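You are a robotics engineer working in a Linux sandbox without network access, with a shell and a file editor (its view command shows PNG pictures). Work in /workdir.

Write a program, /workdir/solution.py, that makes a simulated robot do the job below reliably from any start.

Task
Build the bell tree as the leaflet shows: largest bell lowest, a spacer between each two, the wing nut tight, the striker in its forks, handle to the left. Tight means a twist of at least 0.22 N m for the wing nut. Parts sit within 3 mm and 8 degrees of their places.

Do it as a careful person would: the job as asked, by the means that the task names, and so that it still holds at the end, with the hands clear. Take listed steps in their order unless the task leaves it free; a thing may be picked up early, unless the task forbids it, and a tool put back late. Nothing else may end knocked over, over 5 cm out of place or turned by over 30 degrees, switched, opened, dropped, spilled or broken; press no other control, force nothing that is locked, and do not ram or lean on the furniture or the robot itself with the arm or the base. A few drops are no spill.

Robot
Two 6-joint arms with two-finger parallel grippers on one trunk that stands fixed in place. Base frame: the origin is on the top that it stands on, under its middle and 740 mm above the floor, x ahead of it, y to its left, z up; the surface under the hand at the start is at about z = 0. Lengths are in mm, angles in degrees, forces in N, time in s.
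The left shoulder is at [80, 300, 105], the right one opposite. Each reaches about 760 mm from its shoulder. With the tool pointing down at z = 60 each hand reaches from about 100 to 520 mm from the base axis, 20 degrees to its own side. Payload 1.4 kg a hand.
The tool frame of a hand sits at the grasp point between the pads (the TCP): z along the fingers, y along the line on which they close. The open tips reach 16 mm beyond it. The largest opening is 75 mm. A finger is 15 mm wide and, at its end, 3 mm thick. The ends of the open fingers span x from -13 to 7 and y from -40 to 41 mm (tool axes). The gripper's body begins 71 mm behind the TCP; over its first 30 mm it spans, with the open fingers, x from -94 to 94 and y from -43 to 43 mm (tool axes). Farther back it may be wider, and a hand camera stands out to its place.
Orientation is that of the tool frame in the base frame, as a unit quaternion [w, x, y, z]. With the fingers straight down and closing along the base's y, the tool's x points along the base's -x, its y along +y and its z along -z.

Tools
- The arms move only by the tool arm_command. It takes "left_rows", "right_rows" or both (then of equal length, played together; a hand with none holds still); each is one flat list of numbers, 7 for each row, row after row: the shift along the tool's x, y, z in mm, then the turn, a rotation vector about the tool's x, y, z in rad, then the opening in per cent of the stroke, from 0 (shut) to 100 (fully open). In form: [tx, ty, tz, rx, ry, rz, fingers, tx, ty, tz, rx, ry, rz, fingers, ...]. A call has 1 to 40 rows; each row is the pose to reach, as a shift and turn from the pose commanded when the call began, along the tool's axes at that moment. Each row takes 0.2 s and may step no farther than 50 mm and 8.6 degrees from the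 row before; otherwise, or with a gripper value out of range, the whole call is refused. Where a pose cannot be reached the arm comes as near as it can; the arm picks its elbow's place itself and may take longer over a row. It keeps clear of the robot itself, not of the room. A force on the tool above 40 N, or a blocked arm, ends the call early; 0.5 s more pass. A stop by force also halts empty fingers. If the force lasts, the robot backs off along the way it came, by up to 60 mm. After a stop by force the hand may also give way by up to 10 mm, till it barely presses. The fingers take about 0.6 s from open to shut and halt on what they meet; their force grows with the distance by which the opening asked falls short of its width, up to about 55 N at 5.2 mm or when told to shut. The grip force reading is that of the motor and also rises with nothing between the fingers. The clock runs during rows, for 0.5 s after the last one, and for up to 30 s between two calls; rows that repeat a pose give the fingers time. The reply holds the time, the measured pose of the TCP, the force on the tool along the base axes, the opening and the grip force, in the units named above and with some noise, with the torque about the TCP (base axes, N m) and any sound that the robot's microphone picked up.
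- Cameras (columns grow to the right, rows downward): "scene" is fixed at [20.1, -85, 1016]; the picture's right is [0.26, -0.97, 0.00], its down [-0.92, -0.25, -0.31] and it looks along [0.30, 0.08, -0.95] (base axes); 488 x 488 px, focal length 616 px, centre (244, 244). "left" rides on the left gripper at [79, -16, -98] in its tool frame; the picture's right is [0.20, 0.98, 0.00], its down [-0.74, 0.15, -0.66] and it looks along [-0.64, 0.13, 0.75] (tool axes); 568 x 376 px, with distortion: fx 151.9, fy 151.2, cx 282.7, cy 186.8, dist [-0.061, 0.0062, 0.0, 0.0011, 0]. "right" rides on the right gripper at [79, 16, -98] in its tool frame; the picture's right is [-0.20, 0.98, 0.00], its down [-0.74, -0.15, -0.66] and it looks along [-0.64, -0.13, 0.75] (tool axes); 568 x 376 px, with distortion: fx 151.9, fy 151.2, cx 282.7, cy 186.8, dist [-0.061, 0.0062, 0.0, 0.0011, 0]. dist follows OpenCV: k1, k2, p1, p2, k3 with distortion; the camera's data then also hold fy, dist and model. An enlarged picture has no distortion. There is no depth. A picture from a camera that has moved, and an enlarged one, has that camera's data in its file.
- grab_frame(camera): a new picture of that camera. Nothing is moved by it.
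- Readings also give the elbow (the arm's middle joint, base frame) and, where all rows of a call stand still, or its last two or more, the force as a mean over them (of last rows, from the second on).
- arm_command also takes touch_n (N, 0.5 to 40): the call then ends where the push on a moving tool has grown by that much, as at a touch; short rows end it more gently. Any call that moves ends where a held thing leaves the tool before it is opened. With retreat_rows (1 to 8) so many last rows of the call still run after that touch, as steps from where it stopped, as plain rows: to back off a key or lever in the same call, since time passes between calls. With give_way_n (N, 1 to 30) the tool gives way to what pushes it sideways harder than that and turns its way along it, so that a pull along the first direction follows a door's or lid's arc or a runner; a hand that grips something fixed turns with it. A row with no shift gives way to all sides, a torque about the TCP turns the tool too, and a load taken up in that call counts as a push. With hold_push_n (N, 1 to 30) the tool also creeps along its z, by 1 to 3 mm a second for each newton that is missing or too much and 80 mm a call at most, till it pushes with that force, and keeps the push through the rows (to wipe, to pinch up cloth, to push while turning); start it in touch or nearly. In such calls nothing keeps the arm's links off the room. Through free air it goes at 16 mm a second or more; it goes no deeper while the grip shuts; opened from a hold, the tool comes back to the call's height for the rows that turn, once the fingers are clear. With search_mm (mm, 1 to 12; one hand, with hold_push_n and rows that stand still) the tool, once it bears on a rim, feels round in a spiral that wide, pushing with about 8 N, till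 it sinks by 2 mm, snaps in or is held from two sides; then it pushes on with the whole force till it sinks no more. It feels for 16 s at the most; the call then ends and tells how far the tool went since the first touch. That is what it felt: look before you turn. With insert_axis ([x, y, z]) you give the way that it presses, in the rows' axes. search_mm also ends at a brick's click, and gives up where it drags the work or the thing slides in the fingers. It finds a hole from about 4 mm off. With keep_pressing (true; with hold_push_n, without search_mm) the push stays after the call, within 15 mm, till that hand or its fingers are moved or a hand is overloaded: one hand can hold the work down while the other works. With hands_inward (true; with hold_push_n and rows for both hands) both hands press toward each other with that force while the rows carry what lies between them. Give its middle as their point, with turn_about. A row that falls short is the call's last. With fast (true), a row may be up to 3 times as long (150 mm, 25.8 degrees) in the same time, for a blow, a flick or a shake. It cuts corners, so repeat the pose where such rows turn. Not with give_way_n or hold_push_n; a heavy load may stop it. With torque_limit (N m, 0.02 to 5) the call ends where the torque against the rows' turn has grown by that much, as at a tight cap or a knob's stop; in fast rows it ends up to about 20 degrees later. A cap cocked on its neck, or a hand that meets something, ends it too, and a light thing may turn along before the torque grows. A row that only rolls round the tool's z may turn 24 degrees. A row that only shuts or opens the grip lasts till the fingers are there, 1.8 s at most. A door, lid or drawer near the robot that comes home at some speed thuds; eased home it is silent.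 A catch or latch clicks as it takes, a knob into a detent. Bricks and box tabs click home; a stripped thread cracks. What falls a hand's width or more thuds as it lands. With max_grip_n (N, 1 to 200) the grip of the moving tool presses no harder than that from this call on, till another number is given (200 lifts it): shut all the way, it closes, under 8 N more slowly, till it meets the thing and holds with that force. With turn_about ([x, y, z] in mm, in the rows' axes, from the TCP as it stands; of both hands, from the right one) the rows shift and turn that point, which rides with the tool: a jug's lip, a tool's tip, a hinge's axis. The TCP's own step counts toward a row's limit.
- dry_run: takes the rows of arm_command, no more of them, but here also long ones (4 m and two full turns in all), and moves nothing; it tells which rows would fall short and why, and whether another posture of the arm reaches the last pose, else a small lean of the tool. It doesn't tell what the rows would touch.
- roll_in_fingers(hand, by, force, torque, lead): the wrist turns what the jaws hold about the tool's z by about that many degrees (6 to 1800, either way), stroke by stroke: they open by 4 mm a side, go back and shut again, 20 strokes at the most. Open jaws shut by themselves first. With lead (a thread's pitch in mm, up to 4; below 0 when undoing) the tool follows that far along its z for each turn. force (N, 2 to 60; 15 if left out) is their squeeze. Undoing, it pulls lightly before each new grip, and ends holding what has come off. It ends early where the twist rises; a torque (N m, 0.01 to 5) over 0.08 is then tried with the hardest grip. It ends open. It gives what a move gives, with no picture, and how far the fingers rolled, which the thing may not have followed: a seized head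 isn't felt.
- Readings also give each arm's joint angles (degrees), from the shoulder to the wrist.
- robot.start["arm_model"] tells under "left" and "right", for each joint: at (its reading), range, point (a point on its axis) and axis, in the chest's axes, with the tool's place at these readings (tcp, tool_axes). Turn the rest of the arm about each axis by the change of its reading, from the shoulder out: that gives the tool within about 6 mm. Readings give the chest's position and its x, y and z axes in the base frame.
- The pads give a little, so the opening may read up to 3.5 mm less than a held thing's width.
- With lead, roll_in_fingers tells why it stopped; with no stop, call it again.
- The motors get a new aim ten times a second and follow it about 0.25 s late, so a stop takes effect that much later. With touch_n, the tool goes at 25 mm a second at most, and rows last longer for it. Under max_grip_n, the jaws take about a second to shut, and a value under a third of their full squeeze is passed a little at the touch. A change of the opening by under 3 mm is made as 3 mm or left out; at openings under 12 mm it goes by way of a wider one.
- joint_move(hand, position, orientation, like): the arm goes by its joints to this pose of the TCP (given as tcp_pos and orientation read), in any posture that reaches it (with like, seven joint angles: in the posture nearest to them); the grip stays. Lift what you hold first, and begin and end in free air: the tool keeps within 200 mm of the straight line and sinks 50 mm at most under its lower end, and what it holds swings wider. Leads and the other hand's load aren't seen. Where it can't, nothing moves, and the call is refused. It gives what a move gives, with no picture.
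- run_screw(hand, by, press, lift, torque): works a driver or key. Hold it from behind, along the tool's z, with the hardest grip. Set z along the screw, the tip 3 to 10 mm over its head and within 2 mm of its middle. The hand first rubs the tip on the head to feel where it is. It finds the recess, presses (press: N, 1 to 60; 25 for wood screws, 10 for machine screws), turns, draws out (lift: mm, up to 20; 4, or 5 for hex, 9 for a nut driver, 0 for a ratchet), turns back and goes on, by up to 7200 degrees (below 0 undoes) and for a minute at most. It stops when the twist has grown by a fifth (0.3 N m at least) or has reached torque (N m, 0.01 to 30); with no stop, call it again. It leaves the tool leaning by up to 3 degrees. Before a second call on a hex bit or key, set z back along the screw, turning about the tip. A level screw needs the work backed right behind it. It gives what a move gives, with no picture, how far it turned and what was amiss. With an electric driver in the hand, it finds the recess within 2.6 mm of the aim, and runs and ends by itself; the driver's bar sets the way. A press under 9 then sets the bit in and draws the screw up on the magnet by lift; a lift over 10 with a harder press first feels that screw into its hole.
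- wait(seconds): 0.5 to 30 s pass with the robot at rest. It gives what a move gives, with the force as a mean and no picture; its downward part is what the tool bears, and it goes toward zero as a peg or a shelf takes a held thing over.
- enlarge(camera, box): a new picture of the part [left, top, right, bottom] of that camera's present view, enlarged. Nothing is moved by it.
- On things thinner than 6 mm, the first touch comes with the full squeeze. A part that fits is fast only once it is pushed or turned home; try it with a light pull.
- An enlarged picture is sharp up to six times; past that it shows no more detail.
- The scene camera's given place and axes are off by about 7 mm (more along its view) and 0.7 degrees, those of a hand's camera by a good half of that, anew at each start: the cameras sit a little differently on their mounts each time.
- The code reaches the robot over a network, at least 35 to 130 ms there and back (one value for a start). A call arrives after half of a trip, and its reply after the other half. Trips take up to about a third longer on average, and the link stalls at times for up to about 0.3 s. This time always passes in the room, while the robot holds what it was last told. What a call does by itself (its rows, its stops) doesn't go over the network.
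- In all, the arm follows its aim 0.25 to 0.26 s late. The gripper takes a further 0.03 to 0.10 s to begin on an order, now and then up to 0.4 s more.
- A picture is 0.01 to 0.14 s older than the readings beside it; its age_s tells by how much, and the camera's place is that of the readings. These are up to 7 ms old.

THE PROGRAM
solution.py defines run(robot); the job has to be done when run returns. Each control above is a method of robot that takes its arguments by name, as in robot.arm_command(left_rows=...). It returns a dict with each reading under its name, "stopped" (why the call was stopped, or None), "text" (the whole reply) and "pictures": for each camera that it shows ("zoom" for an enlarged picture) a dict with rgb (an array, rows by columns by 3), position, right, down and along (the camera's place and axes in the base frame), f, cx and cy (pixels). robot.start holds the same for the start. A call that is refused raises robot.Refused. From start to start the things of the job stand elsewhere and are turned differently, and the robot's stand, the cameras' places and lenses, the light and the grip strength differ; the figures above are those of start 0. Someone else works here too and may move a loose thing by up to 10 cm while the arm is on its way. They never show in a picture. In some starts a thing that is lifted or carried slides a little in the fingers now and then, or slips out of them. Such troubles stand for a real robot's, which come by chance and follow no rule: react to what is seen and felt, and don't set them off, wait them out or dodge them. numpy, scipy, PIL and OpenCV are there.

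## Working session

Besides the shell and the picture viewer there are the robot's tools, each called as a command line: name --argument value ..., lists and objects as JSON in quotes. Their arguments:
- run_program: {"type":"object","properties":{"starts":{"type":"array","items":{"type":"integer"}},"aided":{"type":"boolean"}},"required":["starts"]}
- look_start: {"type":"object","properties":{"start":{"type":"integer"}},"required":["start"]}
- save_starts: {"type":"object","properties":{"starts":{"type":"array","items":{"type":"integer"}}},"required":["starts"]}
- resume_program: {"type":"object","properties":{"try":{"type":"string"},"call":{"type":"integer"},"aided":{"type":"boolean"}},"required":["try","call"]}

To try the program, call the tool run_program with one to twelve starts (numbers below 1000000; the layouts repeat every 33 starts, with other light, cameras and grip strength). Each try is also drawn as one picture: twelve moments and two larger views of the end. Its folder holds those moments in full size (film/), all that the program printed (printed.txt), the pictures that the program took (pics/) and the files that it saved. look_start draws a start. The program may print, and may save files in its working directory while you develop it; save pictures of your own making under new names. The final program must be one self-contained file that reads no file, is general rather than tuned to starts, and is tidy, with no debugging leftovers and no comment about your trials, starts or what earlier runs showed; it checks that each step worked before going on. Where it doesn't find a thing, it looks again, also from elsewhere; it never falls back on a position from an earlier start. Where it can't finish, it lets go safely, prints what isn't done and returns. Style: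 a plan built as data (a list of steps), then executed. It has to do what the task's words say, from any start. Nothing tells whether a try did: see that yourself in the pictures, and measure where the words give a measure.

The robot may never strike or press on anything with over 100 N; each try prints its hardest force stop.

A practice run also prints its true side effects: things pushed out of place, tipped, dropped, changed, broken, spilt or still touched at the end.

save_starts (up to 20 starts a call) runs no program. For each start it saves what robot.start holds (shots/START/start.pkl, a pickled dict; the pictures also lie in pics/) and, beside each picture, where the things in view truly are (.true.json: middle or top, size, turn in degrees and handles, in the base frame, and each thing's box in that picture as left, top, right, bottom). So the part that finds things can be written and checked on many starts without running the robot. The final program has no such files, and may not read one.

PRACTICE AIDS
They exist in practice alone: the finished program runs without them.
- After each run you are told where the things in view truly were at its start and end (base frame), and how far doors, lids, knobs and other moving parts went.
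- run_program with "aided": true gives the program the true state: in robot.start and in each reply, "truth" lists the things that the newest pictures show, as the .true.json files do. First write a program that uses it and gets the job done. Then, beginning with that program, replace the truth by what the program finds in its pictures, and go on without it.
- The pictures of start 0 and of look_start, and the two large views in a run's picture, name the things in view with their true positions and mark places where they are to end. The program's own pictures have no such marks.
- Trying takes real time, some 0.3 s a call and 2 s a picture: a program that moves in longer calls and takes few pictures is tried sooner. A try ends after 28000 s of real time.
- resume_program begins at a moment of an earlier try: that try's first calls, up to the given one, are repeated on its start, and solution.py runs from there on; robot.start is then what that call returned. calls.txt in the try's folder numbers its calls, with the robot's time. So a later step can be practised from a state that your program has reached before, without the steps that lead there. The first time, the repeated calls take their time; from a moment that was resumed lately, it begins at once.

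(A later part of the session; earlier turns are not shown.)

```bash
cd /workdir && cat src/a_geom.py src/b_kin.py src/c_shapes.py
```

```text
import contextlib
import copy
import itertools

import cv2
import numpy as np
from scipy.optimize import least_squares
from scipy.sparse.csgraph import dijkstra
from scipy.spatial.transform import Rotation

# Lengths are in mm and angles in degrees.

# ---------------------------------------------------------------- geometry

X, Y, Z = np.eye(3)
DOWN = np.diag([-1.0, 1.0, -1.0])


def cos(angle):
    return np.cos(np.radians(angle))


def sin(angle):
    return np.sin(np.radians(angle))


def rot_x(a):
    return np.array([[1, 0, 0], [0, cos(a), -sin(a)], [0, sin(a), cos(a)]])


def rot_y(a):
    return np.array([[cos(a), 0, sin(a)], [0, 1, 0], [-sin(a), 0, cos(a)]])


def rot_z(a):
    return np.array([[cos(a), -sin(a), 0], [sin(a), cos(a), 0], [0, 0, 1]])


def turn(vector):
    """The rotation matrix of a rotation vector."""
    return cv2.Rodrigues(np.radians(np.asarray(vector, float)))[0]


def turn_of(matrix):
    """The rotation vector of a rotation matrix."""
    return np.degrees(Rotation.from_matrix(matrix).as_rotvec())


def size(vector):
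    return float(np.linalg.norm(vector))


def unit(vector):
    return vector / (np.linalg.norm(vector, axis=-1, keepdims=True) + 1e-12)


def angle_between(a, b):
    return float(np.degrees(np.arctan2(size(np.cross(a, b)), np.dot(a, b))))


def swing(a, b):
    """The least rotation that takes the direction a to the direction b."""
    return turn(unit(np.cross(a, b)) * angle_between(a, b))


def bearing(vector):
    return float(np.degrees(np.arctan2(vector[1], vector[0])))


def wrap(angle, period=360.0):
    return (angle + period / 2) % period - period / 2


def aim(heading, lean):
    """The tool's axes with the fingers leaning from straight down towards a heading."""
    return rot_z(heading) @ rot_y(-lean) @ DOWN


class Pose:
    """A rigid placement: pose @ pose chains two, pose(points) carries points."""

    def __init__(self, p=(0, 0, 0), R=None):
        self.p = np.array(p, float)
        self.R = np.eye(3) if R is None else np.array(R, float)

    def __call__(self, points):
        return np.asarray(points, float) @ self.R.T + self.p

    def __matmul__(self, other):
        return Pose(self(other.p), self.R @ other.R)

    def inverse(self):
        return Pose(-self.R.T @ self.p, self.R.T)

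    def shifted(self, by):
        return Pose(self.p + by, self.R)

    def turned(self, R, about):
        return Pose(R @ (self.p - about) + about, R @ self.R)

    def towards(self, other, share):
        return Pose(self.p + (other.p - self.p) * share, turn(turn_of(other.R @ self.R.T) * share) @ self.R)

    @property
    def yaw(self):
        return bearing(self.R[:, 0])

    @property
    def tilt(self):
        return angle_between(self.R[:, 2], Z)


# ---------------------------------------------------------------- the arms' kinematics

SIDE = {'left': 1.0, 'right': -1.0}
JOINT_LOW = np.array([-148.0, -88.0, 28.0, -88.0, 2.0, -118.0])
JOINT_HIGH = np.array([173.0, 118.0, 175.0, 88.0, 178.0, 118.0])
UPPER_ARM, FOREARM, WRIST_DROP = 264.0, np.array([245.0, 0.0, 60.0]), 74.0
WRIST_IN_TOOL = np.array([-44.0, 0.0, -166.3])
TIP = np.array([0.0, 0.0, 16.0])


def arm_base(hand):
    return np.array([60.0, 300.0 * SIDE[hand], 105.0])


def arm_chain(hand, q):
    """The shoulder, the elbow, the wrist's first joint and the wrist's middle, and the tool's pose."""
    s = SIDE[hand]
    R = rot_z(-s * q[0])
    points = [arm_base(hand) + R @ (20 * X)]
    for angle, link in ((q[1], UPPER_ARM * Z), (q[2] - 90, FOREARM), (q[3] - 90, -WRIST_DROP * Z)):
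        R = R @ rot_y(angle)
        points.append(points[-1] + R @ link)
    R = R @ rot_x(s * (q[4] - 90)) @ rot_z(s * q[5]) @ DOWN
    return points, Pose(points[-1] - R @ WRIST_IN_TOOL, R)


def tool_pose(hand, q):
    return arm_chain(hand, q)[1]


def joints_for(hand, pose):
    """The joint angles that give a tool pose, or None where it lies too far off."""
    s = SIDE[hand]
    wrist = pose(WRIST_IN_TOOL) - arm_base(hand)
    heading = bearing(wrist)
    M = rot_z(-heading) @ pose.R @ DOWN
    pitch, roll = bearing([M[2, 2], M[0, 2]]), bearing([M[1, 1], M[1, 0]])
    sideways = -np.degrees(np.arcsin(np.clip(M[1, 2], -1, 1)))
    reach = np.array([size(wrist[:2]) - 20 + WRIST_DROP * sin(pitch), wrist[2] + WRIST_DROP * cos(pitch)])
    bend = (UPPER_ARM ** 2 + size(reach) ** 2 - size(FOREARM) ** 2) / (2 * UPPER_ARM * size(reach))
    if abs(bend) > 1:
        return None
    shoulder = 90 - bearing(reach) - np.degrees(np.arccos(bend))
    forearm = bearing(FOREARM[::2]) - bearing(reach - UPPER_ARM * np.array([sin(shoulder), cos(shoulder)]))
    return np.array([-s * heading, shoulder, forearm - shoulder + 90, pitch - forearm + 90, 90 + s * sideways, s * roll])


def joint_room(q):
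    """How far the joints are from their nearest end."""
    return -99.0 if q is None else float(min((q - JOINT_LOW).min(), (JOINT_HIGH - q).min()))


# ---------------------------------------------------------------- the parts' shapes

class Piece:
    """A convex piece of a part, with the kind of edge that its outline makes in a picture.

    A piece hides the outlines of the other pieces of its layer and of the layers below.
    A flat piece shows only from the side that it faces.
    """

    def __init__(self, points, edge, layer=0, weight=1.0, facing=None):
        self.points = np.asarray(points, float)
        self.edge, self.layer, self.weight, self.facing = edge, layer, weight, facing


def lathe(profile, count=48, centre=(0, 0, 0)):
    """Points on the rings (radius, height) of a round body."""
    a = np.arange(count) * 360.0 / count
    return np.vstack([np.c_[r * cos(a), r * sin(a), np.full(count, z)] for r, z in profile]) + centre


def block(xs, ys, zs):
    return np.array(list(itertools.product(xs, ys, zs)), float)


def chamfered(radius, low, high, by):
    return [(radius - by, low), (radius, low + by), (radius, high - by), (radius - by, high)]


def mouth(radius, height, edge, facing=Z):
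    return Piece(lathe([(radius, height)]), edge, layer=1, facing=facing)


BELL_WIDTHS = (96, 88, 80, 72, 64, 56)
BOSS_HEIGHT, BOSS_RADIUS, BELL_BORE_LENGTH, BORE_RADIUS = 9.0, 10.0, 11.0, 4.5
SPACER_HEIGHT, SPACER_RADIUS = 10.0, 9.5
HUB_HEIGHT, HUB_RADIUS = 10.9, 8.5
PLATE = np.array([85.0, 68.5, 14.0])
ROD = np.array([0.0, 13.5, 0.0])
ROD_TOP, THREAD_FOOT, SLEEVE_TOP = 178.0, 166.0, 50.0
FORK_X, FORK_Y, FORK_FLOOR, FORK_TOP = 35.0, -52.5, 24.0, 36.0


def bell_height(width):
    return 11.0 + width / 4


def bell_shape(width):
    """A bell, with the origin at the middle of its rim."""
    top, t = bell_height(width), np.linspace(0, 85, 18)
    dome = np.c_[width / 2 * cos(t) ** 0.57, (top - BOSS_HEIGHT) * sin(t) ** 1.25]
    return [Piece(lathe(dome, 72), 'gold'),
            Piece(lathe(chamfered(BOSS_RADIUS, top - BOSS_HEIGHT - 1, top, 0.8)), 'gold'),
            mouth(BORE_RADIUS, top, 'dark')]


def spacer_shape():
    return [Piece(lathe(chamfered(SPACER_RADIUS, 0, SPACER_HEIGHT, 0.7)), 'red')]


def nut_shape():
    """The wing nut, with the origin under the middle of its hub and the wings along x."""
    wing = np.array([(7, 0.9), (14.2, 4.2), (21, 13.3), (21, 20), (20, 21), (14.2, 21), (7, 10.8)])
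    wings = [np.array([(side * x, y, z) for x, z in wing for y in (-1.85, 1.85)]) for side in (1, -1)]
    hub = lathe(chamfered(HUB_RADIUS, 0, HUB_HEIGHT, 0.6))
    return [Piece(points, 'any') for points in (hub, *wings)] + [mouth(4.4, HUB_HEIGHT, 'any'), mouth(4.2, 0, 'any', -Z)]


def striker_shape():
    """The striker, with the origin at the middle of its axis, x towards its head and a flat side down."""
    def bar(profile, count):
        return lathe(profile, count)[:, [2, 0, 1]]
    return [Piece(bar(chamfered(8.4, -87.5, -40, 1.5), 6), 'any'),
            Piece(bar(chamfered(8.25, 75.8, 87.5, 1.3), 6), 'gold'),
            Piece(bar([(2.55, -41), (2.55, 76)], 16), 'gold')]


def plate_points():
    ball = unit(block(*[(-1, 0, 1)] * 3)) * 1.5
    x, y, z = PLATE - 1.5
    return (block((-x, x), (-y, y), (1.5, z))[:, None] + ball).reshape(-1, 3)


def fork_pieces():
    pieces = []
    for x in (-FORK_X, FORK_X):
        xs = (x - 4, x + 4)
        pieces.append(block(xs, (FORK_Y - 9, FORK_Y + 9), (PLATE[2], FORK_FLOOR)))
        for s in (-1, 1):
            pieces.append(np.vstack([block(xs, (FORK_Y + 4 * s, FORK_Y + 9 * s), (FORK_FLOOR - 1, FORK_TOP - 4)),
                                     block(xs, (FORK_Y + 7 * s, FORK_Y + 9 * s), (FORK_TOP,))]))
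    return [Piece(points, 'bright', layer=1, weight=0.5) for points in pieces]


def rod_piece(low):
    return Piece(lathe([(4, low), (4, ROD_TOP - 1.3), (2.7, ROD_TOP)], 48, ROD), 'any', layer=20)


def stand_shape(covered=SLEEVE_TOP):
    return [Piece(plate_points(), 'dark'), *fork_pieces(),
            Piece(lathe([(18, 18)], 72, ROD), 'bright', layer=1),
            Piece(lathe([(9, 18), (9, SLEEVE_TOP)], 48, ROD), 'any', layer=2, weight=0.5),
            rod_piece(covered)]


# ---------------------------------------------------------------- the gripper's shape

def finger_section(opening, side, z, thickness=None):
    """The corners of a cut through a finger, in the tool's frame."""
    back, face = 16.0 - z, opening / 2 + 0.2
    return block((5.0, -6.1 - 0.89 * back), (side * face, side * (face + (thickness or 2.75 + 0.18 * back))), (z,))


def finger_tips(opening):
    pieces = []
    for side in (1, -1):
        cuts = [finger_section(opening, side, z) for z in (16, -3, -1, -30)]
        pieces += [Piece(np.vstack(cuts[:2]), 'dark'), Piece(np.vstack(cuts[2:]), None)]
    return pieces


def gripper_bodies(opening):
    """Convex bodies that together cover the gripper as its own camera sees it."""
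    bodies = [block((-92, 8), (-64, 64), (-69, -105)), lathe([(34, -100), (34, -200)], 16, (-44, 0, 0))]
    for side in (1, -1):
        knee = finger_section(opening, side, -7)
        bodies.append(np.vstack([finger_section(opening, side, 16), knee]))
        bodies.append(np.vstack([knee, finger_section(opening, side, -55, 28), finger_section(opening, side, -72, 27)]))
    return bodies
```

```bash
cd /workdir && cat src/d_vision.py src/e_arm.py src/f_plan.py
```

```text
# ---------------------------------------------------------------- pictures

MIXES = {'gold': (0.5, 0.5, -1.0), 'red': (1.0, -1.0, 0.0)}


class View:
    """A picture without distortion and the pose of its camera."""

    def __init__(self, picture, pose=None):
        self.rgb = np.asarray(picture['rgb'], np.float32)
        self.pose = pose or camera_pose(picture)
        self.f = float(picture['f'])
        self.centre = np.array([picture['cx'], picture['cy']], float) - 0.5
        self.shape = self.rgb.shape[:2]
        self.hidden = np.zeros(self.shape, np.uint8)
        self.maps = {}

    def depth(self, points):
        return (np.asarray(points, float) - self.pose.p) @ self.pose.R[:, 2]

    def project(self, points):
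        v = (np.asarray(points, float) - self.pose.p) @ self.pose.R
        return v[..., :2] / np.maximum(v[..., 2:], 5.0) * self.f + self.centre

    def rays(self, pixels):
        v = (np.asarray(pixels, float) - self.centre) / self.f
        return unit(np.concatenate([v, np.ones_like(v[..., :1])], -1) @ self.pose.R.T)

    def within(self, pixels, border=2):
        pixels = np.asarray(pixels)
        return ((pixels >= border) & (pixels <= np.array(self.shape[::-1]) - 1 - border)).all(-1)

    def outline(self, points):
        pixels = np.clip(self.project(points), -2e4, 2e4).astype(np.float32)
        return cv2.convexHull(pixels)[:, 0]

    def mask(self, points):
        mask = np.zeros(self.shape, np.uint8)
        if self.depth(points).max() > 5:
            cv2.fillConvexPoly(mask, np.round(self.outline(points) * 8).astype(np.int32), 1, shift=3)
        return mask

    def hide(self, points, margin=2):
        """Leave out of all fits what a convex body covers."""
        disc = cv2.getStructuringElement(cv2.MORPH_ELLIPSE, (2 * margin + 1,) * 2)
        self.hidden |= cv2.dilate(self.mask(points), disc)

    def shown(self, pixels):
        u = np.clip(np.round(pixels).astype(int), 0, np.array(self.shape[::-1]) - 1)
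        return self.within(pixels) & (self.hidden[u[..., 1], u[..., 0]] == 0)

    def edge_map(self, edge):
        """A picture that falls by about 1 across an outline of that kind, from inside to outside."""
        if edge not in self.maps:
            if edge in MIXES:
                level = cv2.blur(self.rgb.mean(2), (61, 61)) + 30
                image = self.rgb @ np.float32(MIXES[edge]) / level * 1.5
            elif edge == 'any':
                image = np.sqrt(self.rgb + 10) * 0.35
            else:
                image = np.log(self.rgb.mean(2) + 25) * (1.4 if edge == 'bright' else -1.4)
            self.maps[edge] = cv2.GaussianBlur(image, (0, 0), 0.7)
        return self.maps[edge]

    def grain(self, edge):
        if (edge, 'grain') not in self.maps:
            steps = np.atleast_3d(np.diff(self.edge_map(edge)[::4], axis=1))
            self.maps[edge, 'grain'] = float(np.median(np.linalg.norm(steps, axis=2)))
        return self.maps[edge, 'grain']

    def shrunk(self, factor):
        """The same view with its pixels larger by a factor."""
        (cx, cy), scale = (self.centre + 0.5) / factor, {'dsize': None, 'fx': 1 / factor, 'fy': 1 / factor}
        view = View({'rgb': cv2.resize(self.rgb, interpolation=cv2.INTER_AREA, **scale),
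                     'f': self.f / factor, 'cx': cx, 'cy': cy}, self.pose)
        view.hidden = cv2.resize(self.hidden, interpolation=cv2.INTER_NEAREST, **scale)
        return view

    def slopes(self, edge, blur):
        if (edge, blur) not in self.maps:
            image = cv2.GaussianBlur(self.edge_map(edge), (0, 0), blur) * blur * 0.3
            self.maps[edge, blur] = cv2.Sobel(image, -1, 1, 0), cv2.Sobel(image, -1, 0, 1)
        return self.maps[edge, blur]


def camera_pose(picture):
    axes = np.column_stack([picture['right'], picture['down'], picture['along']])
    return Pose(picture['position'], Rotation.from_matrix(axes).as_matrix())


def sample(image, pixels):
    pixels = np.asarray(pixels, np.float32)
    return cv2.remap(image, pixels[..., 0], pixels[..., 1], cv2.INTER_LINEAR, borderMode=cv2.BORDER_REPLICATE)


def inside_by(hull, pixels):
    """How far pixels lie inside a convex outline."""
    along = np.roll(hull, -1, 0) - hull
    keep = np.linalg.norm(along, axis=1) > 1e-3
    inward = unit(along[keep])[:, ::-1] * [-1, 1]
    return (pixels @ inward.T - (hull[keep] * inward).sum(1)).min(1, initial=1e6)


def trace(view, pieces, pose, spacing=5.0):
    """Points along the visible outline of each piece: (piece, points in the part's frame, pixels, normals)."""
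    outlines = []
    for piece in pieces:
        world = pose(piece.points)
        facing = piece.facing is None or unit(view.pose.p - world.mean(0)) @ pose.R @ piece.facing > 0.2
        if facing and view.depth(world).min() > 10:
            pixels = view.project(world)
            order = cv2.convexHull(pixels.astype(np.float32), returnPoints=False)[:, 0]
            if len(order) > 2:
                outlines.append((piece, order, pixels[order], view.depth(world[order])))
    traced = []
    for piece, order, hull, depth in outlines:
        if not piece.edge:
            continue
        along = np.roll(hull, -1, 0) - hull
        length = np.linalg.norm(along, axis=1) + 1e-9
        ends = np.cumsum(length)
        count = int(np.clip(ends[-1] / spacing, 12, 400))
        at = (np.arange(count) + 0.5) * ends[-1] / count
        i = np.searchsorted(ends, at)
        j = (i + 1) % len(order)
        share = 1 - (ends[i] - at) / length[i]
        pixels = hull[i] + along[i] * share[:, None]
        share = (share * depth[i] / (share * depth[i] + (1 - share) * depth[j]))[:, None]
        points = piece.points[order[i]] * (1 - share) + piece.points[order[j]] * share
        normals = unit(along[i])[:, ::-1] * [1, -1]
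        keep = view.shown(pixels)
        for other, _, cover, _ in outlines:
            if other is not piece and other.layer >= piece.layer:
                keep &= inside_by(cover, pixels) < -1.5
        if keep.any():
            traced.append((piece, points[keep], pixels[keep], normals[keep]))
    return traced


def edge_offsets(view, edge, pixels, normals, reach):
    """How far along each normal the edge lies, and how strong it is."""
    steps = np.arange(-reach - 1, reach + 1.01, 0.5)
    lines = pixels[:, None] + steps[None, :, None] * normals[:, None]
    across = normals[:, None, ::-1] * [1, -1]
    image = view.edge_map(edge)
    profile = sum(sample(image, lines + across * k) for k in (-1.5, 0, 1.5)) / 3
    fall = profile[:, :-2] - profile[:, 2:]
    fall = np.linalg.norm(fall, axis=2) if edge == 'any' else fall
    steps = steps[1:-1]
    peak = (fall[:, 1:-1] >= fall[:, :-2]) & (fall[:, 1:-1] > fall[:, 2:])
    merit = peak * np.sqrt(np.maximum(fall[:, 1:-1], 0)) * np.exp(-0.7 * (steps[1:-1] / reach) ** 2)
    i, k = np.arange(len(pixels)), merit.argmax(1) + 1
    a, b, c = fall[i, k - 1], fall[i, k], fall[i, k + 1]
    offsets = steps[k] + np.clip(0.25 * (a - c) / np.minimum(a - 2 * b + c, -1e-6), -0.3, 0.3)
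    return offsets, np.where(merit.max(1) > 0, b - 2 * view.grain(edge), 0.0)


class Fit:
    """A part's pose as fitted to pictures, with the share of its outline that was found."""

    def __init__(self, pose, support, count, shares):
        self.pose, self.support, self.count, self.shares = pose, support, count, shares


def fit_outline(views, pieces, start, slack, prior=None, anchor=(0, 0, 0), reaches=(10, 6, 4, 2.5, 2, 2)):
    """Move a part until its outline lies on the edges in the pictures.

    slack: how far the anchor (x, y, z) and the turn (about x, y, z) may be from the prior pose.
    """
    prior, pose, firm = prior or start, start, 1 / np.asarray(slack, float) ** 2
    shares = {}
    for reach in reaches:
        pivot, rows, misses, weights, shares = pose(anchor), [], [], [], {}
        for view in views:
            for piece, points, pixels, normals in trace(view, pieces, pose):
                offsets, strength = edge_offsets(view, piece.edge, pixels, normals, reach)
                world = pose(points)
                local = (world - view.pose.p) @ view.pose.R
                slope = np.c_[normals, -(normals * local[:, :2]).sum(1) / local[:, 2]] * view.f / local[:, 2:]
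                slope = slope @ view.pose.R.T
                rows.append(np.c_[slope, np.radians(np.cross(world - pivot, slope))])
                misses.append(offsets)
                weights.append(np.clip((strength - 0.02) / 0.06, 0, 1) * piece.weight)
                shares.setdefault(piece, []).extend((strength > 0.03) & (np.abs(offsets) < 1.2))
        if not rows:
            break
        rows, misses, weights = np.vstack(rows), np.concatenate(misses), np.concatenate(weights)
        away = np.r_[pivot - prior(anchor), turn_of(pose.R @ prior.R.T)]
        step = np.zeros(6)
        for scale in (1.0, 0.5, 0.3, 0.25):
            w = weights / (1 + ((misses - rows @ step) / (scale * reach)) ** 2) ** 2 / (0.45 * reach) ** 2
            normal = rows.T @ (rows * w[:, None]) + np.diag(firm)
            step = np.linalg.solve(normal, rows.T @ (w * misses) - firm * away)
        pose = pose.turned(turn(step[3:]), pivot).shifted(step[:3])
    found = np.concatenate([[]] + list(shares.values()))
    return Fit(pose, found.mean() if len(found) else 0.0, int(found.sum()),
               {piece: float(np.mean(hits)) for piece, hits in shares.items()})


def slide_outline(view, pieces, pose, reach):
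    """Swing a part about the camera, by up to reach pixels, to where its outline meets the most edge."""
    reach = int(np.clip(reach, 6, 110))
    step = 2 + reach // 30
    blur = step + 0.5
    shifts = block(range(-reach, reach + 1, step), range(-reach, reach + 1, step), [0])[:, :2]
    merit, middle = np.zeros(len(shifts)), []
    for piece, _, pixels, normals in trace(view, pieces, pose, spacing=8.0):
        at = shifts[:, None] + pixels
        du, dv = (np.atleast_3d(sample(image, at)) for image in view.slopes(piece.edge, blur))
        rise, cross = (du * n[:, :1] + dv * n[:, 1:] for n in (normals, normals[:, ::-1] * [1, -1]))
        fall = np.linalg.norm(rise, axis=2) if piece.edge == 'any' else -rise[..., 0]
        merit += (np.clip(fall - np.linalg.norm(cross, axis=2), 0, 0.5) * view.shown(at)).sum(1) * piece.weight
        middle.append(pixels)
    if not middle:
        return pose
    middle = np.vstack(middle).mean(0)
    best = shifts[np.argmax(merit * (1 - 0.15 * (shifts ** 2).sum(1) / reach ** 2))]
    return pose.turned(swing(view.rays(middle), view.rays(middle + best)), view.pose.p)


# ---------------------------------------------------------------- one arm: readings, moves and its camera

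STROKE = 75.0
PLAY = np.array([0.4, 0.8, 0.9, 0.8, 0.6, 0.65])
ERROR_SIZES = np.array([2, 2, 2, 3, 3, 3, 20, 20, 20, 1, 1, 2, 1.5, 2.5])


class Trouble(Exception):
    """A step did not come off."""


def numbers(values):
    return [float(v) for v in np.ravel(values)]


def true_pose(hand, q, errors):
    """Where the fingers are at some readings, given the errors of the joints, the arm's foot and the gripper."""
    return Pose(errors[6:9], turn([*errors[9:11], 0])) @ tool_pose(hand, q + errors[:6]) @ Pose(errors[11:])


def pose_gap(a, b):
    """One length for how far two poses are apart, a degree counting as a millimetre."""
    return size(np.r_[a(TIP) - b(TIP), turn_of(a.R @ b.R.T)])


class Friction:
    """How far each joint rests from its command: a sag, and a play against the way it last moved."""

    def __init__(self):
        self.state = np.c_[np.zeros(6), PLAY]
        self.spread = np.tile(np.diag([0.3, 0.15]) ** 2, (6, 1, 1))

    def lag(self, way):
        return self.state[:, 0] - way * self.state[:, 1]

    def doubt(self, sag):
        self.spread[:, 0, 0] += sag ** 2

    def learn(self, lag, way, moved):
        self.spread += np.diag([0.08, 0.02]) ** 2
        surprise = np.clip(lag - self.lag(way), -1.0, 1.0)
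        for joint in np.flatnonzero(moved):
            h = np.array([1.0, -way[joint]])
            gain = self.spread[joint] @ h / (h @ self.spread[joint] @ h + 0.16 ** 2)
            self.state[joint] += gain * surprise[joint]
            self.spread[joint] -= np.outer(gain, h @ self.spread[joint])
        self.state[:, 1] = np.clip(self.state[:, 1], 0.3 * PLAY, 2 * PLAY)


class Arm:
    def __init__(self, robot, hand):
        self.robot, self.hand = robot, hand
        self.errors = np.zeros(len(ERROR_SIZES))
        self.friction = Friction()
        self.way = np.zeros(6)
        self.sent = None
        self.part = self.held = None
        self.calibrated = False
        self.read(robot.start)
        self.asked_opening = STROKE
        self.lens = robot.start['pictures'][hand]
        self.mount = Pose([79.0, -16.0 * SIDE[hand], -97.7], self.reading.R.T @ camera_pose(self.lens).R)

    def read(self, reply):
        self.reply = reply
        w, x, y, z = reply[self.hand + '_orientation']
        self.reading = Pose(reply[self.hand + '_tcp_pos'], Rotation.from_quat([x, y, z, w]).as_matrix())
        coarse, fine = np.delete(reply[self.hand + '_joint angles'], 2), joints_for(self.hand, self.reading)
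        self.q = fine if fine is not None and np.abs(fine - coarse).max() < 1.5 else coarse
        self.opening = reply[self.hand + '_opening']

    @property
    def pose(self):
        return self.place(self.q)

    def place(self, q):
        return true_pose(self.hand, q, self.errors)

    def solve(self, pose):
        """The readings at which the fingers have this pose, or None."""
        foot = Pose(self.errors[6:9], turn([*self.errors[9:11], 0]))
        q = joints_for(self.hand, foot.inverse() @ pose @ Pose(-self.errors[11:]))
        return None if q is None else q - self.errors[:6]

    def line(self, start, end, step=10.0):
        """The joint path of a straight move, or None where it leaves the arm's reach."""
        count = int(np.ceil(max(size(end.p - start.p) / step, size(turn_of(end.R @ start.R.T)) / 6, 1)))
        path = [self.solve(start.towards(end, k / count)) for k in range(1, count + 1)]
        return path if min(map(joint_room, path)) > 0.5 else None

    def rows(self, commands):
        back = tool_pose(self.hand, self.sent).inverse()
        steps = [back @ tool_pose(self.hand, q) for q in commands]
        fingers = np.clip(self.asked_opening / STROKE * 100, 0, 100)
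        return numbers([[*step.p, *np.radians(turn_of(step.R)), fingers] for step in steps])

    def take_over(self):
        """Command the place where the arm stands, so that the rows have a known start."""
        self.sent, self.way = np.clip(self.q, JOINT_LOW, JOINT_HIGH), np.zeros(6)
        pose = tool_pose(self.hand, self.sent)
        x, y, z, w = Rotation.from_matrix(pose.R).as_quat()
        self.read(self.robot.joint_move(hand=self.hand, position=numbers(pose.p), orientation=numbers([w, x, y, z]),
                                        like=numbers(np.insert(self.sent, 2, 0))))

    def divide(self, start, end, pace):
        """Even steps between two joint commands, each short enough for a row."""
        for count in itertools.count(int(np.abs(end - start).max() // 8) + 1):
            steps = np.linspace(start, end, count + 1)
            poses = [tool_pose(self.hand, q) for q in steps]
            if all(size(a.p - b.p) <= pace and size(turn_of(a.R @ b.R.T)) <= 7.5 for a, b in zip(poses, poses[1:])):
                return list(steps[1:])

    def send(self, commands, pace=45.0, hold=1, **options):
        """Play joint commands as rows of at most pace mm."""
        if self.sent is None:
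            self.take_over()
        rows = [self.sent]
        for q in commands:
            rows += self.divide(rows[-1], np.clip(q, JOINT_LOW - 1.5, JOINT_HIGH + 1.5), pace)
        rows = rows[1:] + rows[-1:] * hold
        while rows:
            turns = np.reshape(self.rows(rows[:40]), (-1, 7))[:, 3:6]
            count = 1
            while count < len(turns) and size(turns[count] - turns[count - 1]) < np.radians(8.5):
                count += 1
            self.read(self.robot.arm_command(**{self.hand + '_rows': self.rows(rows[:count])}, **options))
            self.sent, rows = rows[count - 1], rows[count:]
            if self.reply['stopped']:
                self.sent = None
                return False
        return True

    def follow(self, path, pace=45.0, hold=1, free=True, **options):
        """Go through joint readings; each command leads its joint by what the friction holds it back."""
        if self.sent is None:
            self.take_over()
        begin, turning, commands = self.q, self.q.copy(), [self.sent]
        for q in path:
            moves = (np.abs(q - turning) > 0.12) | ((q - turning) * self.way > 0)
            way = np.where(moves, np.sign(q - turning), self.way)
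            lag = self.friction.lag(way)
            if len(commands) == 1:
                commands.append(np.where(way != self.way, begin - self.friction.lag(0.8 * way), self.sent))
            turning, self.way = np.where(moves, q, turning), way
            commands.append(np.where(moves, q - lag, commands[-1]))
        done = self.send(commands[1:], pace, hold, **options)
        if done and free:
            self.friction.doubt(np.abs(self.q - begin).max() / 200)
            self.friction.learn(self.q - self.sent, self.way, (self.q - begin) * self.way > 0.4)
        return done

    def settle(self, goal, within=1.2, tries=6):
        """Nudge the joints till the fingers are at a pose; tells how far they are still off."""
        aim_q = self.solve(goal)
        for _ in range(tries if joint_room(aim_q) > -1 else 0):
            gap = pose_gap(self.pose, goal)
            if gap < within or self.sent is None:
                break
            miss = aim_q - self.q
            effect = np.array([pose_gap(self.place(self.q + step), self.pose) for step in np.diag(miss)])
            moves = effect > 0.3 * min(gap, 2 * within)
            way = np.where(moves, np.sign(miss), self.way)
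            slack = self.friction.lag(way) - (self.q - self.sent)
            change = np.where(way != self.way, 0.8 * miss - 0.8 * slack, miss + 0.04 * way)
            self.way, begin = way, self.q
            if self.send([self.sent + np.clip(change, -3, 3) * moves], hold=1):
                self.friction.learn(self.q - self.sent, way, (self.q - begin) * way > 0.2)
        return pose_gap(self.pose, goal)

    def go(self, goal, pace=30.0, within=None, **options):
        """Move the fingers along a straight line."""
        path = self.line(self.pose, goal, min(pace, 20.0))
        if path is None:
            raise Trouble(f'the {self.hand} arm cannot go straight on')
        done = self.follow(path, max(pace, 20.0), **options)
        if done and within:
            self.settle(goal, within)
        return done

    def grip(self, opening, **options):
        if self.sent is None:
            self.take_over()
        self.asked_opening = opening
        self.send([self.sent], hold=2, **options)
        return self.opening

    def rest(self, seconds=0.5):
        self.read(self.robot.wait(seconds=seconds))

    def camera(self):
        return self.pose @ self.mount

    def look(self, points, margin=1.15):
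        """An enlarged picture that takes in some points."""
        local = self.camera().inverse()(np.atleast_2d(points))
        flat = np.clip(local[:, :2] / np.maximum(local[:, 2:], 10.0), -2.2, 2.2)
        r2 = np.minimum((flat ** 2).sum(1, keepdims=True), 5.0)
        k1, k2 = self.lens['dist'][:2]
        pixels = flat * (1 + k1 * r2 + k2 * r2 ** 2) * self.lens['f'] + [self.lens['cx'], self.lens['cy']]
        return self.picture(box_around(pixels, self.lens['rgb'].shape, margin))

    def picture(self, box=None):
        box = box or [0, 0, *self.lens['rgb'].shape[1::-1]]
        return View(self.robot.enlarge(camera=self.hand, box=box)['pictures']['zoom'], self.camera())

    def sight(self, opening):
        """A test for which points, given in the tool's frame, the camera shows past the gripper."""
        view = View({'rgb': np.zeros((200, 300, 3)), 'f': 95, 'cx': 150, 'cy': 100}, self.mount)
        for body in gripper_bodies(opening):
            view.hide(body, 3)
        return lambda points: view.shown(view.project(points)) & (view.depth(points) > 40)

    def find_fingertips(self):
        """Set the camera's place on the hand right by where it sees the open fingertips."""
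        pieces = finger_tips(self.opening)
        view = self.look(self.pose([(0, y, z) for y in (-50, 50) for z in (22, -8)]))
        view.pose = self.mount
        fits = []
        for nearer in (0, 8, -8):
            start = slide_outline(view, pieces, Pose(-nearer * self.mount.R[:, 2]), 40)
            fits.append(fit_outline([view], pieces, start, [9, 9, 9, 0.02, 0.02, 0.02], reaches=(12, 8, 5, 3, 2, 2)))
        best = max(fits, key=lambda fit: fit.count)
        if best.support > 0.8:
            self.mount = self.mount.shifted(-best.pose.p)
        return best.support > 0.8


def box_around(pixels, shape, margin):
    """A box with the picture's proportions, enlarged six times at most."""
    whole = np.array(shape[1::-1], float)
    low, high = np.clip(pixels.min(0), 0, whole), np.clip(pixels.max(0), 0, whole)
    half = whole / 2 * np.clip(((high - low) / whole).max() * margin, 1 / 6, 1)
    middle = np.clip((low + high) / 2, half, whole - half)
    return [int(round(v)) for v in np.r_[middle - half, middle + half]]
# ---------------------------------------------------------------- keeping clear

def solid(pose, middle, half=(0, 0), height=(0, 0), radius=0.0):
    """An upright prism over a rectangle whose corners are rounded by a radius."""
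    return np.r_[pose(np.r_[middle, 0])[:2], np.mean(height), cos(pose.yaw), sin(pose.yaw), half,
                 np.ptp(height) / 2, radius]


def gaps_to(solids, points):
    """The distance of each point to each solid."""
    d = points[..., None, :] - solids[:, :3]
    c, s = solids[:, 3], solids[:, 4]
    u = np.maximum(np.abs(d[..., 0] * c + d[..., 1] * s) - solids[:, 5], 0)
    v = np.maximum(np.abs(d[..., 1] * c - d[..., 0] * s) - solids[:, 6], 0)
    side, top = np.hypot(u, v) - solids[:, 8], np.abs(d[..., 2]) - solids[:, 7]
    return np.hypot(np.maximum(side, 0), np.maximum(top, 0)) + np.minimum(np.maximum(side, top), 0)


def robot_solids():
    origin = Pose()
    solids = [solid(origin, (0, 0), height=(0, 1100), radius=32), solid(origin, (0, 0), height=(0, 60), radius=58)]
    for hand in SIDE:
        foot = arm_base(hand)[:2]
        solids += [solid(origin, foot, (40, 104), (0, 42)), solid(origin, foot, height=(0, 145), radius=52)]
    return solids


ROBOT_SOLIDS = robot_solids()
LOOSE_HEIGHT = 36.0
FENCE_MARGIN = 120.0
FINGER_BALLS = np.array([(2.5, 2, 13.5, 2.5), (-4, 2, 13.5, 2.5), (1, 3, 4, 4), (-12, 3, 4, 4), (-1, 4, -8, 6),
                         (-21, 4, -8, 6), (-5, 9, -27, 10), (-33, 9, -27, 10), (-9, 14, -54, 15), (-42, 14, -54, 15),
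                         (-74, 14, -62, 15)])
BODY_BALLS = np.array([(x, y, -88, 19) for x in (-12, -44, -76) for y in (-46, -15, 15, 46)] +
                      [(-44, 0, -122, 36), (-44, 0, -162, 38)])


def hand_balls(arm, opening):
    """Balls (x, y, z, radius) in the tool's frame that cover the gripper and its camera."""
    fingers = FINGER_BALLS + [0, opening / 2, 0, 0]
    eye = np.array([79.0, -16.0 * SIDE[arm.hand], -98.0])
    stalk = [(*(eye + ([-10, 0, -125] - eye) * share), 8) for share in (0.3, 0.5, 0.7)]
    return np.vstack([fingers, fingers * [1, -1, 1, 1], BODY_BALLS, [(*eye, 19)], stalk])


def link_balls(arm, q):
    shoulder, elbow, wrist, middle = arm_chain(arm.hand, q + arm.errors[:6])[0]
    upper = [(*(shoulder + (elbow - shoulder) * share), 42) for share in (0.4, 0.6, 0.8, 1)]
    fore = [(*(elbow + (wrist - elbow) * share), 50) for share in (0.2, 0.4, 0.6, 0.8)]
    return np.array([*upper, *fore, (*wrist, 40), (*middle, 40)])


def carried(pose, balls):
    return np.c_[pose(balls[:, :3]), balls[:, 3]]


def ball_gap(a, b):
    return (np.linalg.norm(a[:, None, :3] - b[:, :3], axis=2) - a[:, 3:] - b[:, 3]).min()


class Space:
    """The room that an arm has, with its fingers at some opening and with what it holds.

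    The hand keeps near the fence round the things of the job, since walls may stand beyond the table.
    """

    def __init__(self, arm, other, solids, fence, opening, load):
        self.arm, self.solids, self.fence = arm, np.array(solids + ROBOT_SOLIDS), fence
        self.hand = np.vstack([hand_balls(arm, opening), np.reshape(load, (-1, 4))])
        self.load_count = len(load)
        self.other = np.vstack([link_balls(other, other.q), carried(other.pose, hand_balls(other, other.opening))])
        self.other[:, 3] += 12

    def room(self, q, floor=LOOSE_HEIGHT):
        """The least gap between the arm at these readings and anything else.

        The gap to the floor is left out for the fingers and their load where that floor is the table itself.
        """
        if joint_room(q) < 0.5:
            return -99.0
        links, hand = link_balls(self.arm, q), carried(self.arm.place(q), self.hand)
        balls = np.vstack([hand, links[1:]])
        low = balls if floor else hand[2 * len(FINGER_BALLS):len(hand) - self.load_count]
        outer = np.vstack([hand, links[-2:]])
        return min((gaps_to(self.solids, balls[:, :3]) - balls[:, 3:]).min(), ball_gap(balls, self.other),
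                   ball_gap(hand, links[:3]), (low[:, 2] - low[:, 3]).min() - floor,
                   (inside_by(self.fence, outer[:, :2]) + FENCE_MARGIN - outer[:, 3]).min())

    def room_at(self, pose, spare=4.0):
        """The gap at a working pose; it counts only if the joints have some degrees to spare there."""
        q = self.arm.solve(pose)
        return self.room(q, 0) if joint_room(q) > spare else -99.0

    def passable(self, a, b, need):
        count = int(np.ceil(joint_distance(a, b) / 20)) + 1
        shares = sorted(np.arange(1, count) / count, key=lambda share: abs(share - 0.5))
        return all(self.room(q) > need(q) for q in (a + (b - a) * share for share in shares))

    def route(self, goal, margin=22.0):
        """Joint readings that lead to a goal in the clear, by way of poses drawn at random where need be."""
        ends = [(self.arm.place(q).p, self.room(q)) for q in (self.arm.q, goal)]

        def need(q):
            p = self.arm.place(q).p
            return min(margin, *(room - 3 + 0.25 * size(p - end) for end, room in ends))

        nodes, blocked, clear = [self.arm.q, goal], set(), set()
        random = np.random.RandomState(0)
        for _ in range(5):
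            cost = np.array([[joint_distance(a, b) + 80 for a in nodes] for b in nodes])
            while True:
                for i, j in blocked:
                    cost[i, j] = cost[j, i] = 0
                before = dijkstra(cost, indices=0, return_predecessors=True)[1]
                if before[1] < 0:
                    break
                path = [1]
                while path[0]:
                    path.insert(0, before[path[0]])
                for hop in sorted(set(zip(path, path[1:])) - clear):
                    if not self.passable(nodes[hop[0]], nodes[hop[1]], need):
                        blocked.add(hop)
                        break
                    clear.add(hop)
                else:
                    return [nodes[i] for i in path[1:]]
            drawn = (self.detour(nodes[0], goal, random) for _ in range(400))
            nodes += itertools.islice((q for q in drawn if joint_room(q) > 3 and self.room(q) > need(q)), 20)
        return None

    def detour(self, a, b, random):
        pose = self.arm.place(a + (b - a) * np.clip(random.uniform(-0.3, 1.3), 0, 1))
        outward = unit((pose.p - arm_base(self.arm.hand)) * [1, 1, 0])
        shift = Z * random.uniform(10, 220) + outward * random.uniform(-130, 70) + random.normal(0, 20, 3)
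        level = pose.towards(Pose(pose.p, aim(bearing(outward), 35)), random.uniform(0, 1))
        return self.arm.solve(level.shifted(shift))


def joint_distance(a, b):
    return size((a - b) * [8, 7, 7, 4, 3, 2])
```

```bash
cd /workdir && cat src/g_things.py src/h_find.py
```

```text
# ---------------------------------------------------------------- the things of the job

class Part:
    """A loose part. Its frame has z along its bore; seat and top are where it bears and is borne on in the stack."""

    def __init__(self, kind, pose, width=0):
        self.kind, self.pose, self.width = kind, pose, width
        if kind == 'bell':
            self.shape, self.top = bell_shape(width), bell_height(width)
            self.seat, self.neck = self.top - BELL_BORE_LENGTH, self.top - BOSS_HEIGHT
        elif kind == 'spacer':
            self.shape, self.seat, self.neck, self.top = spacer_shape(), 0.0, 0.0, SPACER_HEIGHT
        elif kind == 'nut':
            self.shape, self.seat, self.neck, self.top = nut_shape(), 0.0, 1.0, HUB_HEIGHT
        else:
            self.shape, self.seat, self.neck, self.top = striker_shape(), 0.0, 0.0, 0.0
        self.points = np.vstack([piece.points for piece in self.shape])

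    def __str__(self):
        return f'{self.width} mm bell' if self.kind == 'bell' else self.kind

    @property
    def middle(self):
        return (self.points.min(0) + self.points.max(0)) / 2

    @property
    def upright(self):
        return self.pose.tilt < 45

    def at(self, pose):
        moved = copy.copy(self)
        moved.pose = pose
        return moved

    def resting(self, spot, R):
        """The part with these axes and its middle over a spot of the table."""
        return self.at(Pose([*(spot[:2] - (R @ self.middle)[:2]), -(self.points @ R[2]).min()], R))

    def restings(self, spot, along=None):
        """The ways in which the part may lie at a spot; a striker lies along a direction, if that is known."""
        if self.kind == 'striker':
            axes = [rot_z(yaw) for yaw in (range(0, 360, 30) if along is None else (along, along + 180))]
        elif self.kind == 'nut':
            axes = [rot_z(yaw) for yaw in range(0, 180, 30)] + [rot_z(yaw) @ rot_x(90) for yaw in range(0, 360, 30)]
        else:
            axes = [np.eye(3)] + [rot_z(yaw) @ rot_x(90) for yaw in range(0, 180, 30) if self.kind == 'spacer']
        return [self.resting(spot, R) for R in axes]

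    def solids(self):
        if self.kind == 'bell' and self.pose.tilt < 10:
            foot, r = self.pose.p[2], self.width / 2
            rings = ((r, 0.45 * self.neck), (0.85 * r, 0.75 * self.neck), (0.6 * r, self.neck - 1), (BOSS_RADIUS, self.top))
            return [solid(self.pose, (0, 0), height=(foot, foot + top), radius=radius) for radius, top in rings]
        world = self.pose(self.points)
        middle, sides, yaw = cv2.minAreaRect(np.float32(world[:, :2]))
        return [solid(Pose([*middle, 0], rot_z(yaw)), (0, 0), np.array(sides) / 2, (world[:, 2].min(), world[:, 2].max()))]

    def balls(self):
        """Balls in its own frame that cover it."""
        if self.kind == 'bell':
            ring = lathe([(self.width / 2 - 9, 8)], 12)
            return np.vstack([np.c_[ring, np.full(len(ring), 10.0)], [(0, 0, self.top - 10, 14)]])
        if self.kind == 'striker':
            return np.array([(x, 0, 0, 9 if x < -40 or x > 75 else 5) for x in np.linspace(-81, 81, 15)])
        return np.array([(0, 0, self.top / 2, 10.5)] + [(x, 0, 15, 7) for x in (-15, 15) if self.kind == 'nut'])


class Stand:
    def __init__(self, pose):
        self.pose, self.stack = pose, []

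    def level(self, count=None):
        """The height on which the next part will bear, or the one after so many."""
        return SLEEVE_TOP + sum(part.top - part.seat for part in self.stack[:count])

    def place_for(self, part, count=None):
        """A part's pose in the stand's frame as the next in the stack, or after so many."""
        return Pose(ROD + Z * (self.level(count) - part.seat))

    def shape(self):
        pieces = stand_shape(self.level())
        for count, part in enumerate(self.stack):
            place = self.place_for(part, count)
            pieces += [Piece(place(piece.points), piece.edge, 3 + count, 0.3 * piece.weight)
                       for piece in part.shape if piece.layer == 0]
        return pieces

    def solids(self, rod=True):
        """The stand's bodies; without the rod, only the parts that stand out from it are among them."""
        solids = [solid(self.pose, (0, 0), PLATE[:2], (0, PLATE[2])),
                  *(solid(self.pose, (x, FORK_Y), (4, 9), (0, FORK_TOP)) for x in (-FORK_X, FORK_X))]
        for count, part in enumerate(self.stack):
            part.pose = self.pose @ self.place_for(part, count)
            solids += part.solids()[:None if rod else 2] if part.kind == 'bell' else []
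        return solids + rod * [solid(self.pose, ROD[:2], height=(0, self.level()), radius=BOSS_RADIUS),
                               solid(self.pose, ROD[:2], height=(0, ROD_TOP), radius=4)]


LEAFLET_SLOPE = 0.57
LEAFLET_CORNERS = np.vstack([block((-210, 210), (0, 193), [0]), block((-210, 210), [151], [265])])


def leaflet_solids(pose):
    """The leaflet's easel as steps; its frame lies under the middle of its front edge, with y to the back."""
    fronts = np.arange(0, 265, 53) * LEAFLET_SLOPE
    return [solid(pose, (0, (front + 200) / 2), (220, (200 - front) / 2), (0, front / LEAFLET_SLOPE + 56))
            for front in fronts]


# ---------------------------------------------------------------- finding things in a wide picture

def hide_robot(view, arms):
    ball = unit(block(*[(-1, 0, 1)] * 3))
    bodies = [lathe([(55, 0), (55, 60)], 12), lathe([(30, 0), (30, 400)], 8)]
    for arm in arms:
        foot = arm_base(arm.hand)
        joints = [foot, *arm_chain(arm.hand, arm.q + arm.errors[:6])[0]]
        bodies += [block((-42, 42), (-102, 102), (-70, -62)) + foot, lathe([(48, -70), (48, 0)], 12, foot)]
        bodies += [np.vstack([a + 42 * ball, b + 42 * ball]) for a, b in zip(joints, joints[1:])]
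        bodies += [arm.pose(body) for body in gripper_bodies(arm.opening)]
    for body in bodies:
        if view.depth(body).min() > -40:
            view.hide(body)
    return view


def surfaces(view):
    """Which pixels show the table, which something golden or red, and which stand out from what is around them."""
    rgb = cv2.GaussianBlur(view.rgb, (0, 0), 0.7) + 8
    logs = np.log(rgb)
    blue, green, light = logs[..., 2] - logs[..., 0], logs[..., 1] - logs[..., 0], np.log(rgb.mean(2))
    rays = view.rays(np.stack(np.meshgrid(*map(np.arange, view.shape[::-1])), -1))
    below = (rays[..., 2] < np.percentile(rays[..., 2], 40)) & (view.hidden == 0)
    bluest = below & (blue >= np.percentile(blue[below], 60))
    local = light - cv2.medianBlur(np.uint8(light * 45), 25) / 45
    blue, green, light = (image - np.median(image[bluest]) for image in (blue, green, light))
    red = (green < -0.55) & (green < 0.62 * blue)
    return {'table': (blue > -0.2) & (light > -1.1), 'red': red, 'gold': (blue < -1.0) & ~red,
            'steel': (blue < -0.2) & (blue > -0.9) & (light > -0.8), 'pale': light > -0.3,
            'speck': np.abs(local) > 0.17}


def search(probes, xs, ys, yaws):
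    """The pose on the table at which groups of points meet the most evidence, and its score.

    A probe is (points, weight, [(view, evidence)]); evidence runs from -1 to 1.
    """
    def scores(places, yaw):
        total = 0
        for points, weight, pictures in probes:
            world = np.float32(places[:, None] + points @ rot_z(yaw).T)
            found = sum(sample(evidence, view.project(world)) for view, evidence in pictures)
            total = total + weight * np.clip(found, -1, 1).mean(1)
        return total

    for _ in range(2):
        places = block(xs, ys, [0])
        table = np.array([scores(places, yaw) for yaw in yaws])
        i, j = np.unravel_index(table.argmax(), table.shape)
        pose = Pose(places[j], rot_z(yaws[i]))
        xs, ys, yaws = (best + (values[1] - values[0]) * np.linspace(-1.2, 1.2, 9)
                        for best, values in zip((*pose.p[:2], pose.yaw), (xs, ys, yaws)))
    return pose, table.max()


def evidence(view, values):
    """A blurred picture of evidence, which is 0 where the view shows nothing."""
    image = cv2.GaussianBlur(np.float32(values), (0, 0), 1.5) * (view.hidden == 0)
    image[[0, -1]] = image[:, [0, -1]] = 0
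    return view, image


def guess_stand(view):
    """The stand's pose, but for half a turn, or None."""
    seen = surfaces(view)
    plate = [evidence(view, np.where(seen['table'], -1, np.where(seen['gold'] | seen['red'], 0, 1 - 0.5 * seen['pale'])))]
    xs, ys = np.linspace(-70, 70, 4), np.linspace(-54, 54, 4)
    around = np.vstack([block(xs, (-88, 88), [5]), block((-105, 105), ys, [5])])
    x, y = view.pose.p[:2]
    pose, score = search([(block(xs, ys, [10]), 1, plate), (around, -1, plate)],
                         np.arange(70, x + 480, 15), np.arange(y - 480, y + 480, 15), np.arange(0, 180, 12))
    return pose if score > 1.2 else None


def guess_leaflet(views):
    """The leaflet's pose, by its print and by the free table before and beside it, or None."""
    printed, table = [], []
    for view in views:
        seen = surfaces(view)
        specks = cv2.blur(np.float32(seen['speck'] & ~seen['table'] & (view.hidden == 0)), (15, 15))
        paper = cv2.blur(np.float32(seen['pale'] & ~seen['table']), (15, 15)) > 0.4
        printed.append(evidence(view, np.where(seen['table'], -1, np.where(paper & (specks > 0.03), 1, -0.2))))
        table.append(evidence(view, np.where(seen['table'], 1, -1)))
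    xs = np.linspace(-190, 190, 7)
    face = block(xs, [0], np.linspace(30, 235, 4))
    ends = block((-240, 240), [0], (0, 30, 90, 150, 210))
    face[:, 1], ends[:, 1] = LEAFLET_SLOPE * face[:, 2], LEAFLET_SLOPE * ends[:, 2]
    pose, score = search([(face, 1.5, printed), (ends, -0.7, printed), (block(xs, [-18], [0]), 0.5, table),
                          (block(xs, [12], [8]), -0.5, table)],
                         np.arange(250, 750, 25), np.arange(-400, 450, 25), np.arange(-150, -9, 10))
    return pose if score > 1.2 else None


def guess_nut(view, spot, doubt):
    """The nut near a spot, upright and on its side, by its upper faces, which mirror the ceiling."""
    def mirrored(points):
        return np.vstack([points, np.array(points) * [-1, 1, 1]])

    ridge = np.array([(10, 0, 15), (13, 0, 19.3), (16, 0, 21), (19, 0, 21)])
    upright = (lathe([(6.2, HUB_HEIGHT)], 10), mirrored(ridge),
               np.vstack([mirrored(ridge + 5 * Y), mirrored(ridge - 5 * Y), block((-4, 4), (-11, 11), [HUB_HEIGHT])]))
    lying = (block((-3, 0, 3), [8], (2, 6, 10)), mirrored([(12, 1.7, 7), (13, 1.7, 13), (18, 1.7, 14), (16, 1.7, 19), (19, 1.7, 19)]),
             mirrored([(8, 1.7, 19), (12, 1.7, 24), (18, 1.7, 24), (24, 1.7, 20), (24, 1.7, 13), (19, 1.7, 7), (14, 1.7, 1)]))
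    steel = [evidence(view, np.where(surfaces(view)['steel'], 1, -1))]
    guesses, reach = [], np.arange(-doubt, doubt + 1, 2.0)
    for R, (hub, wings, around), period in ((np.eye(3), upright, 180), (rot_x(90), lying, 360)):
        nut = Part('nut', Pose()).resting(np.zeros(3), R)
        pose, score = search([(nut.pose(hub), 0.4, steel), (nut.pose(wings), 0.6, steel), (nut.pose(around), -0.6, steel)],
                             spot[0] + reach, spot[1] + reach, np.arange(0, period, 10))
        guesses += [nut.at(pose @ nut.pose)] * bool(score > 0.5)
    return guesses


def blobs(mask):
    """The middle, length, width and direction of each patch of a map, in cells."""
    for contour in cv2.findContours(np.uint8(mask), cv2.RETR_EXTERNAL, cv2.CHAIN_APPROX_SIMPLE)[0]:
        middle, (a, b), angle = cv2.minAreaRect(contour)
        yield np.array(middle), max(a, b) + 1, min(a, b) + 1, angle + 90 * (b > a)


def guess_parts(view, kind):
    """For each patch that may be a part of some kind, the ways in which it may lie there."""
    seen, cell = surfaces(view), 2.0
    corner = view.pose.p[:2] - 560
    plane = np.stack(np.meshgrid(*[np.arange(0, 1120, cell)] * 2), -1) + corner
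    points = np.dstack([plane, np.full(plane.shape[:2], 7.0)])
    pixels = view.project(points)
    known = view.shown(pixels) & (view.depth(points) > 30) & (plane[..., 0] > 30)
    known &= np.linalg.norm(plane - view.pose.p[:2], axis=2) < min(560, 2.2 * view.pose.p[2])
    wanted = {'bell': seen['gold'], 'spacer': seen['red'], 'striker': ~seen['table'], 'nut': ~seen['table'] | seen['speck']}
    mask = np.uint8((sample(np.float32(wanted[kind]), pixels) > 0.4) & known)
    mask = cv2.morphologyEx(mask, cv2.MORPH_CLOSE, np.ones((5, 5)))
    table = np.float32(sample(np.float32(seen['table']), pixels) > 0.5) * known

    def free_around(middle, radius):
        return sample(table, lathe([(radius / cell, 0)], 24)[None, :, :2] + middle).mean()

    guesses = []
    if kind == 'bell':
        outlines = cv2.findContours(mask, cv2.RETR_EXTERNAL, cv2.CHAIN_APPROX_SIMPLE)[0]
        room = cv2.distanceTransform(cv2.drawContours(mask, outlines, -1, 1, -1), cv2.DIST_L2, 5) * cell
        for _ in range(12):
            _, radius, _, middle = cv2.minMaxLoc(room)
            cv2.circle(room, middle, int((radius + 15) / cell), 0, -1)
            if 18 < radius < 60 and free_around(np.array(middle), radius + 14) > 0.15:
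                widths = sorted(BELL_WIDTHS, key=lambda width: abs(width - 2 * radius - 4))
                guesses.append([Part(kind, Pose([*(corner + np.array(middle) * cell), 0]), width) for width in widths])
        return guesses
    (shortest, longest), widest = {'spacer': ((12, 42), 30), 'nut': ((14, 75), 50), 'striker': ((135, 220), 45)}[kind]
    for middle, length, width, angle in sorted(blobs(mask), key=lambda blob: -blob[1] * blob[2]):
        if shortest < length * cell < longest and 6 < width * cell < widest:
            if kind == 'spacer' or free_around(middle, length * cell / 2 + 10) > 0.4:
                guesses.append(Part(kind, Pose()).restings(corner + middle * cell, angle))
    return guesses
```

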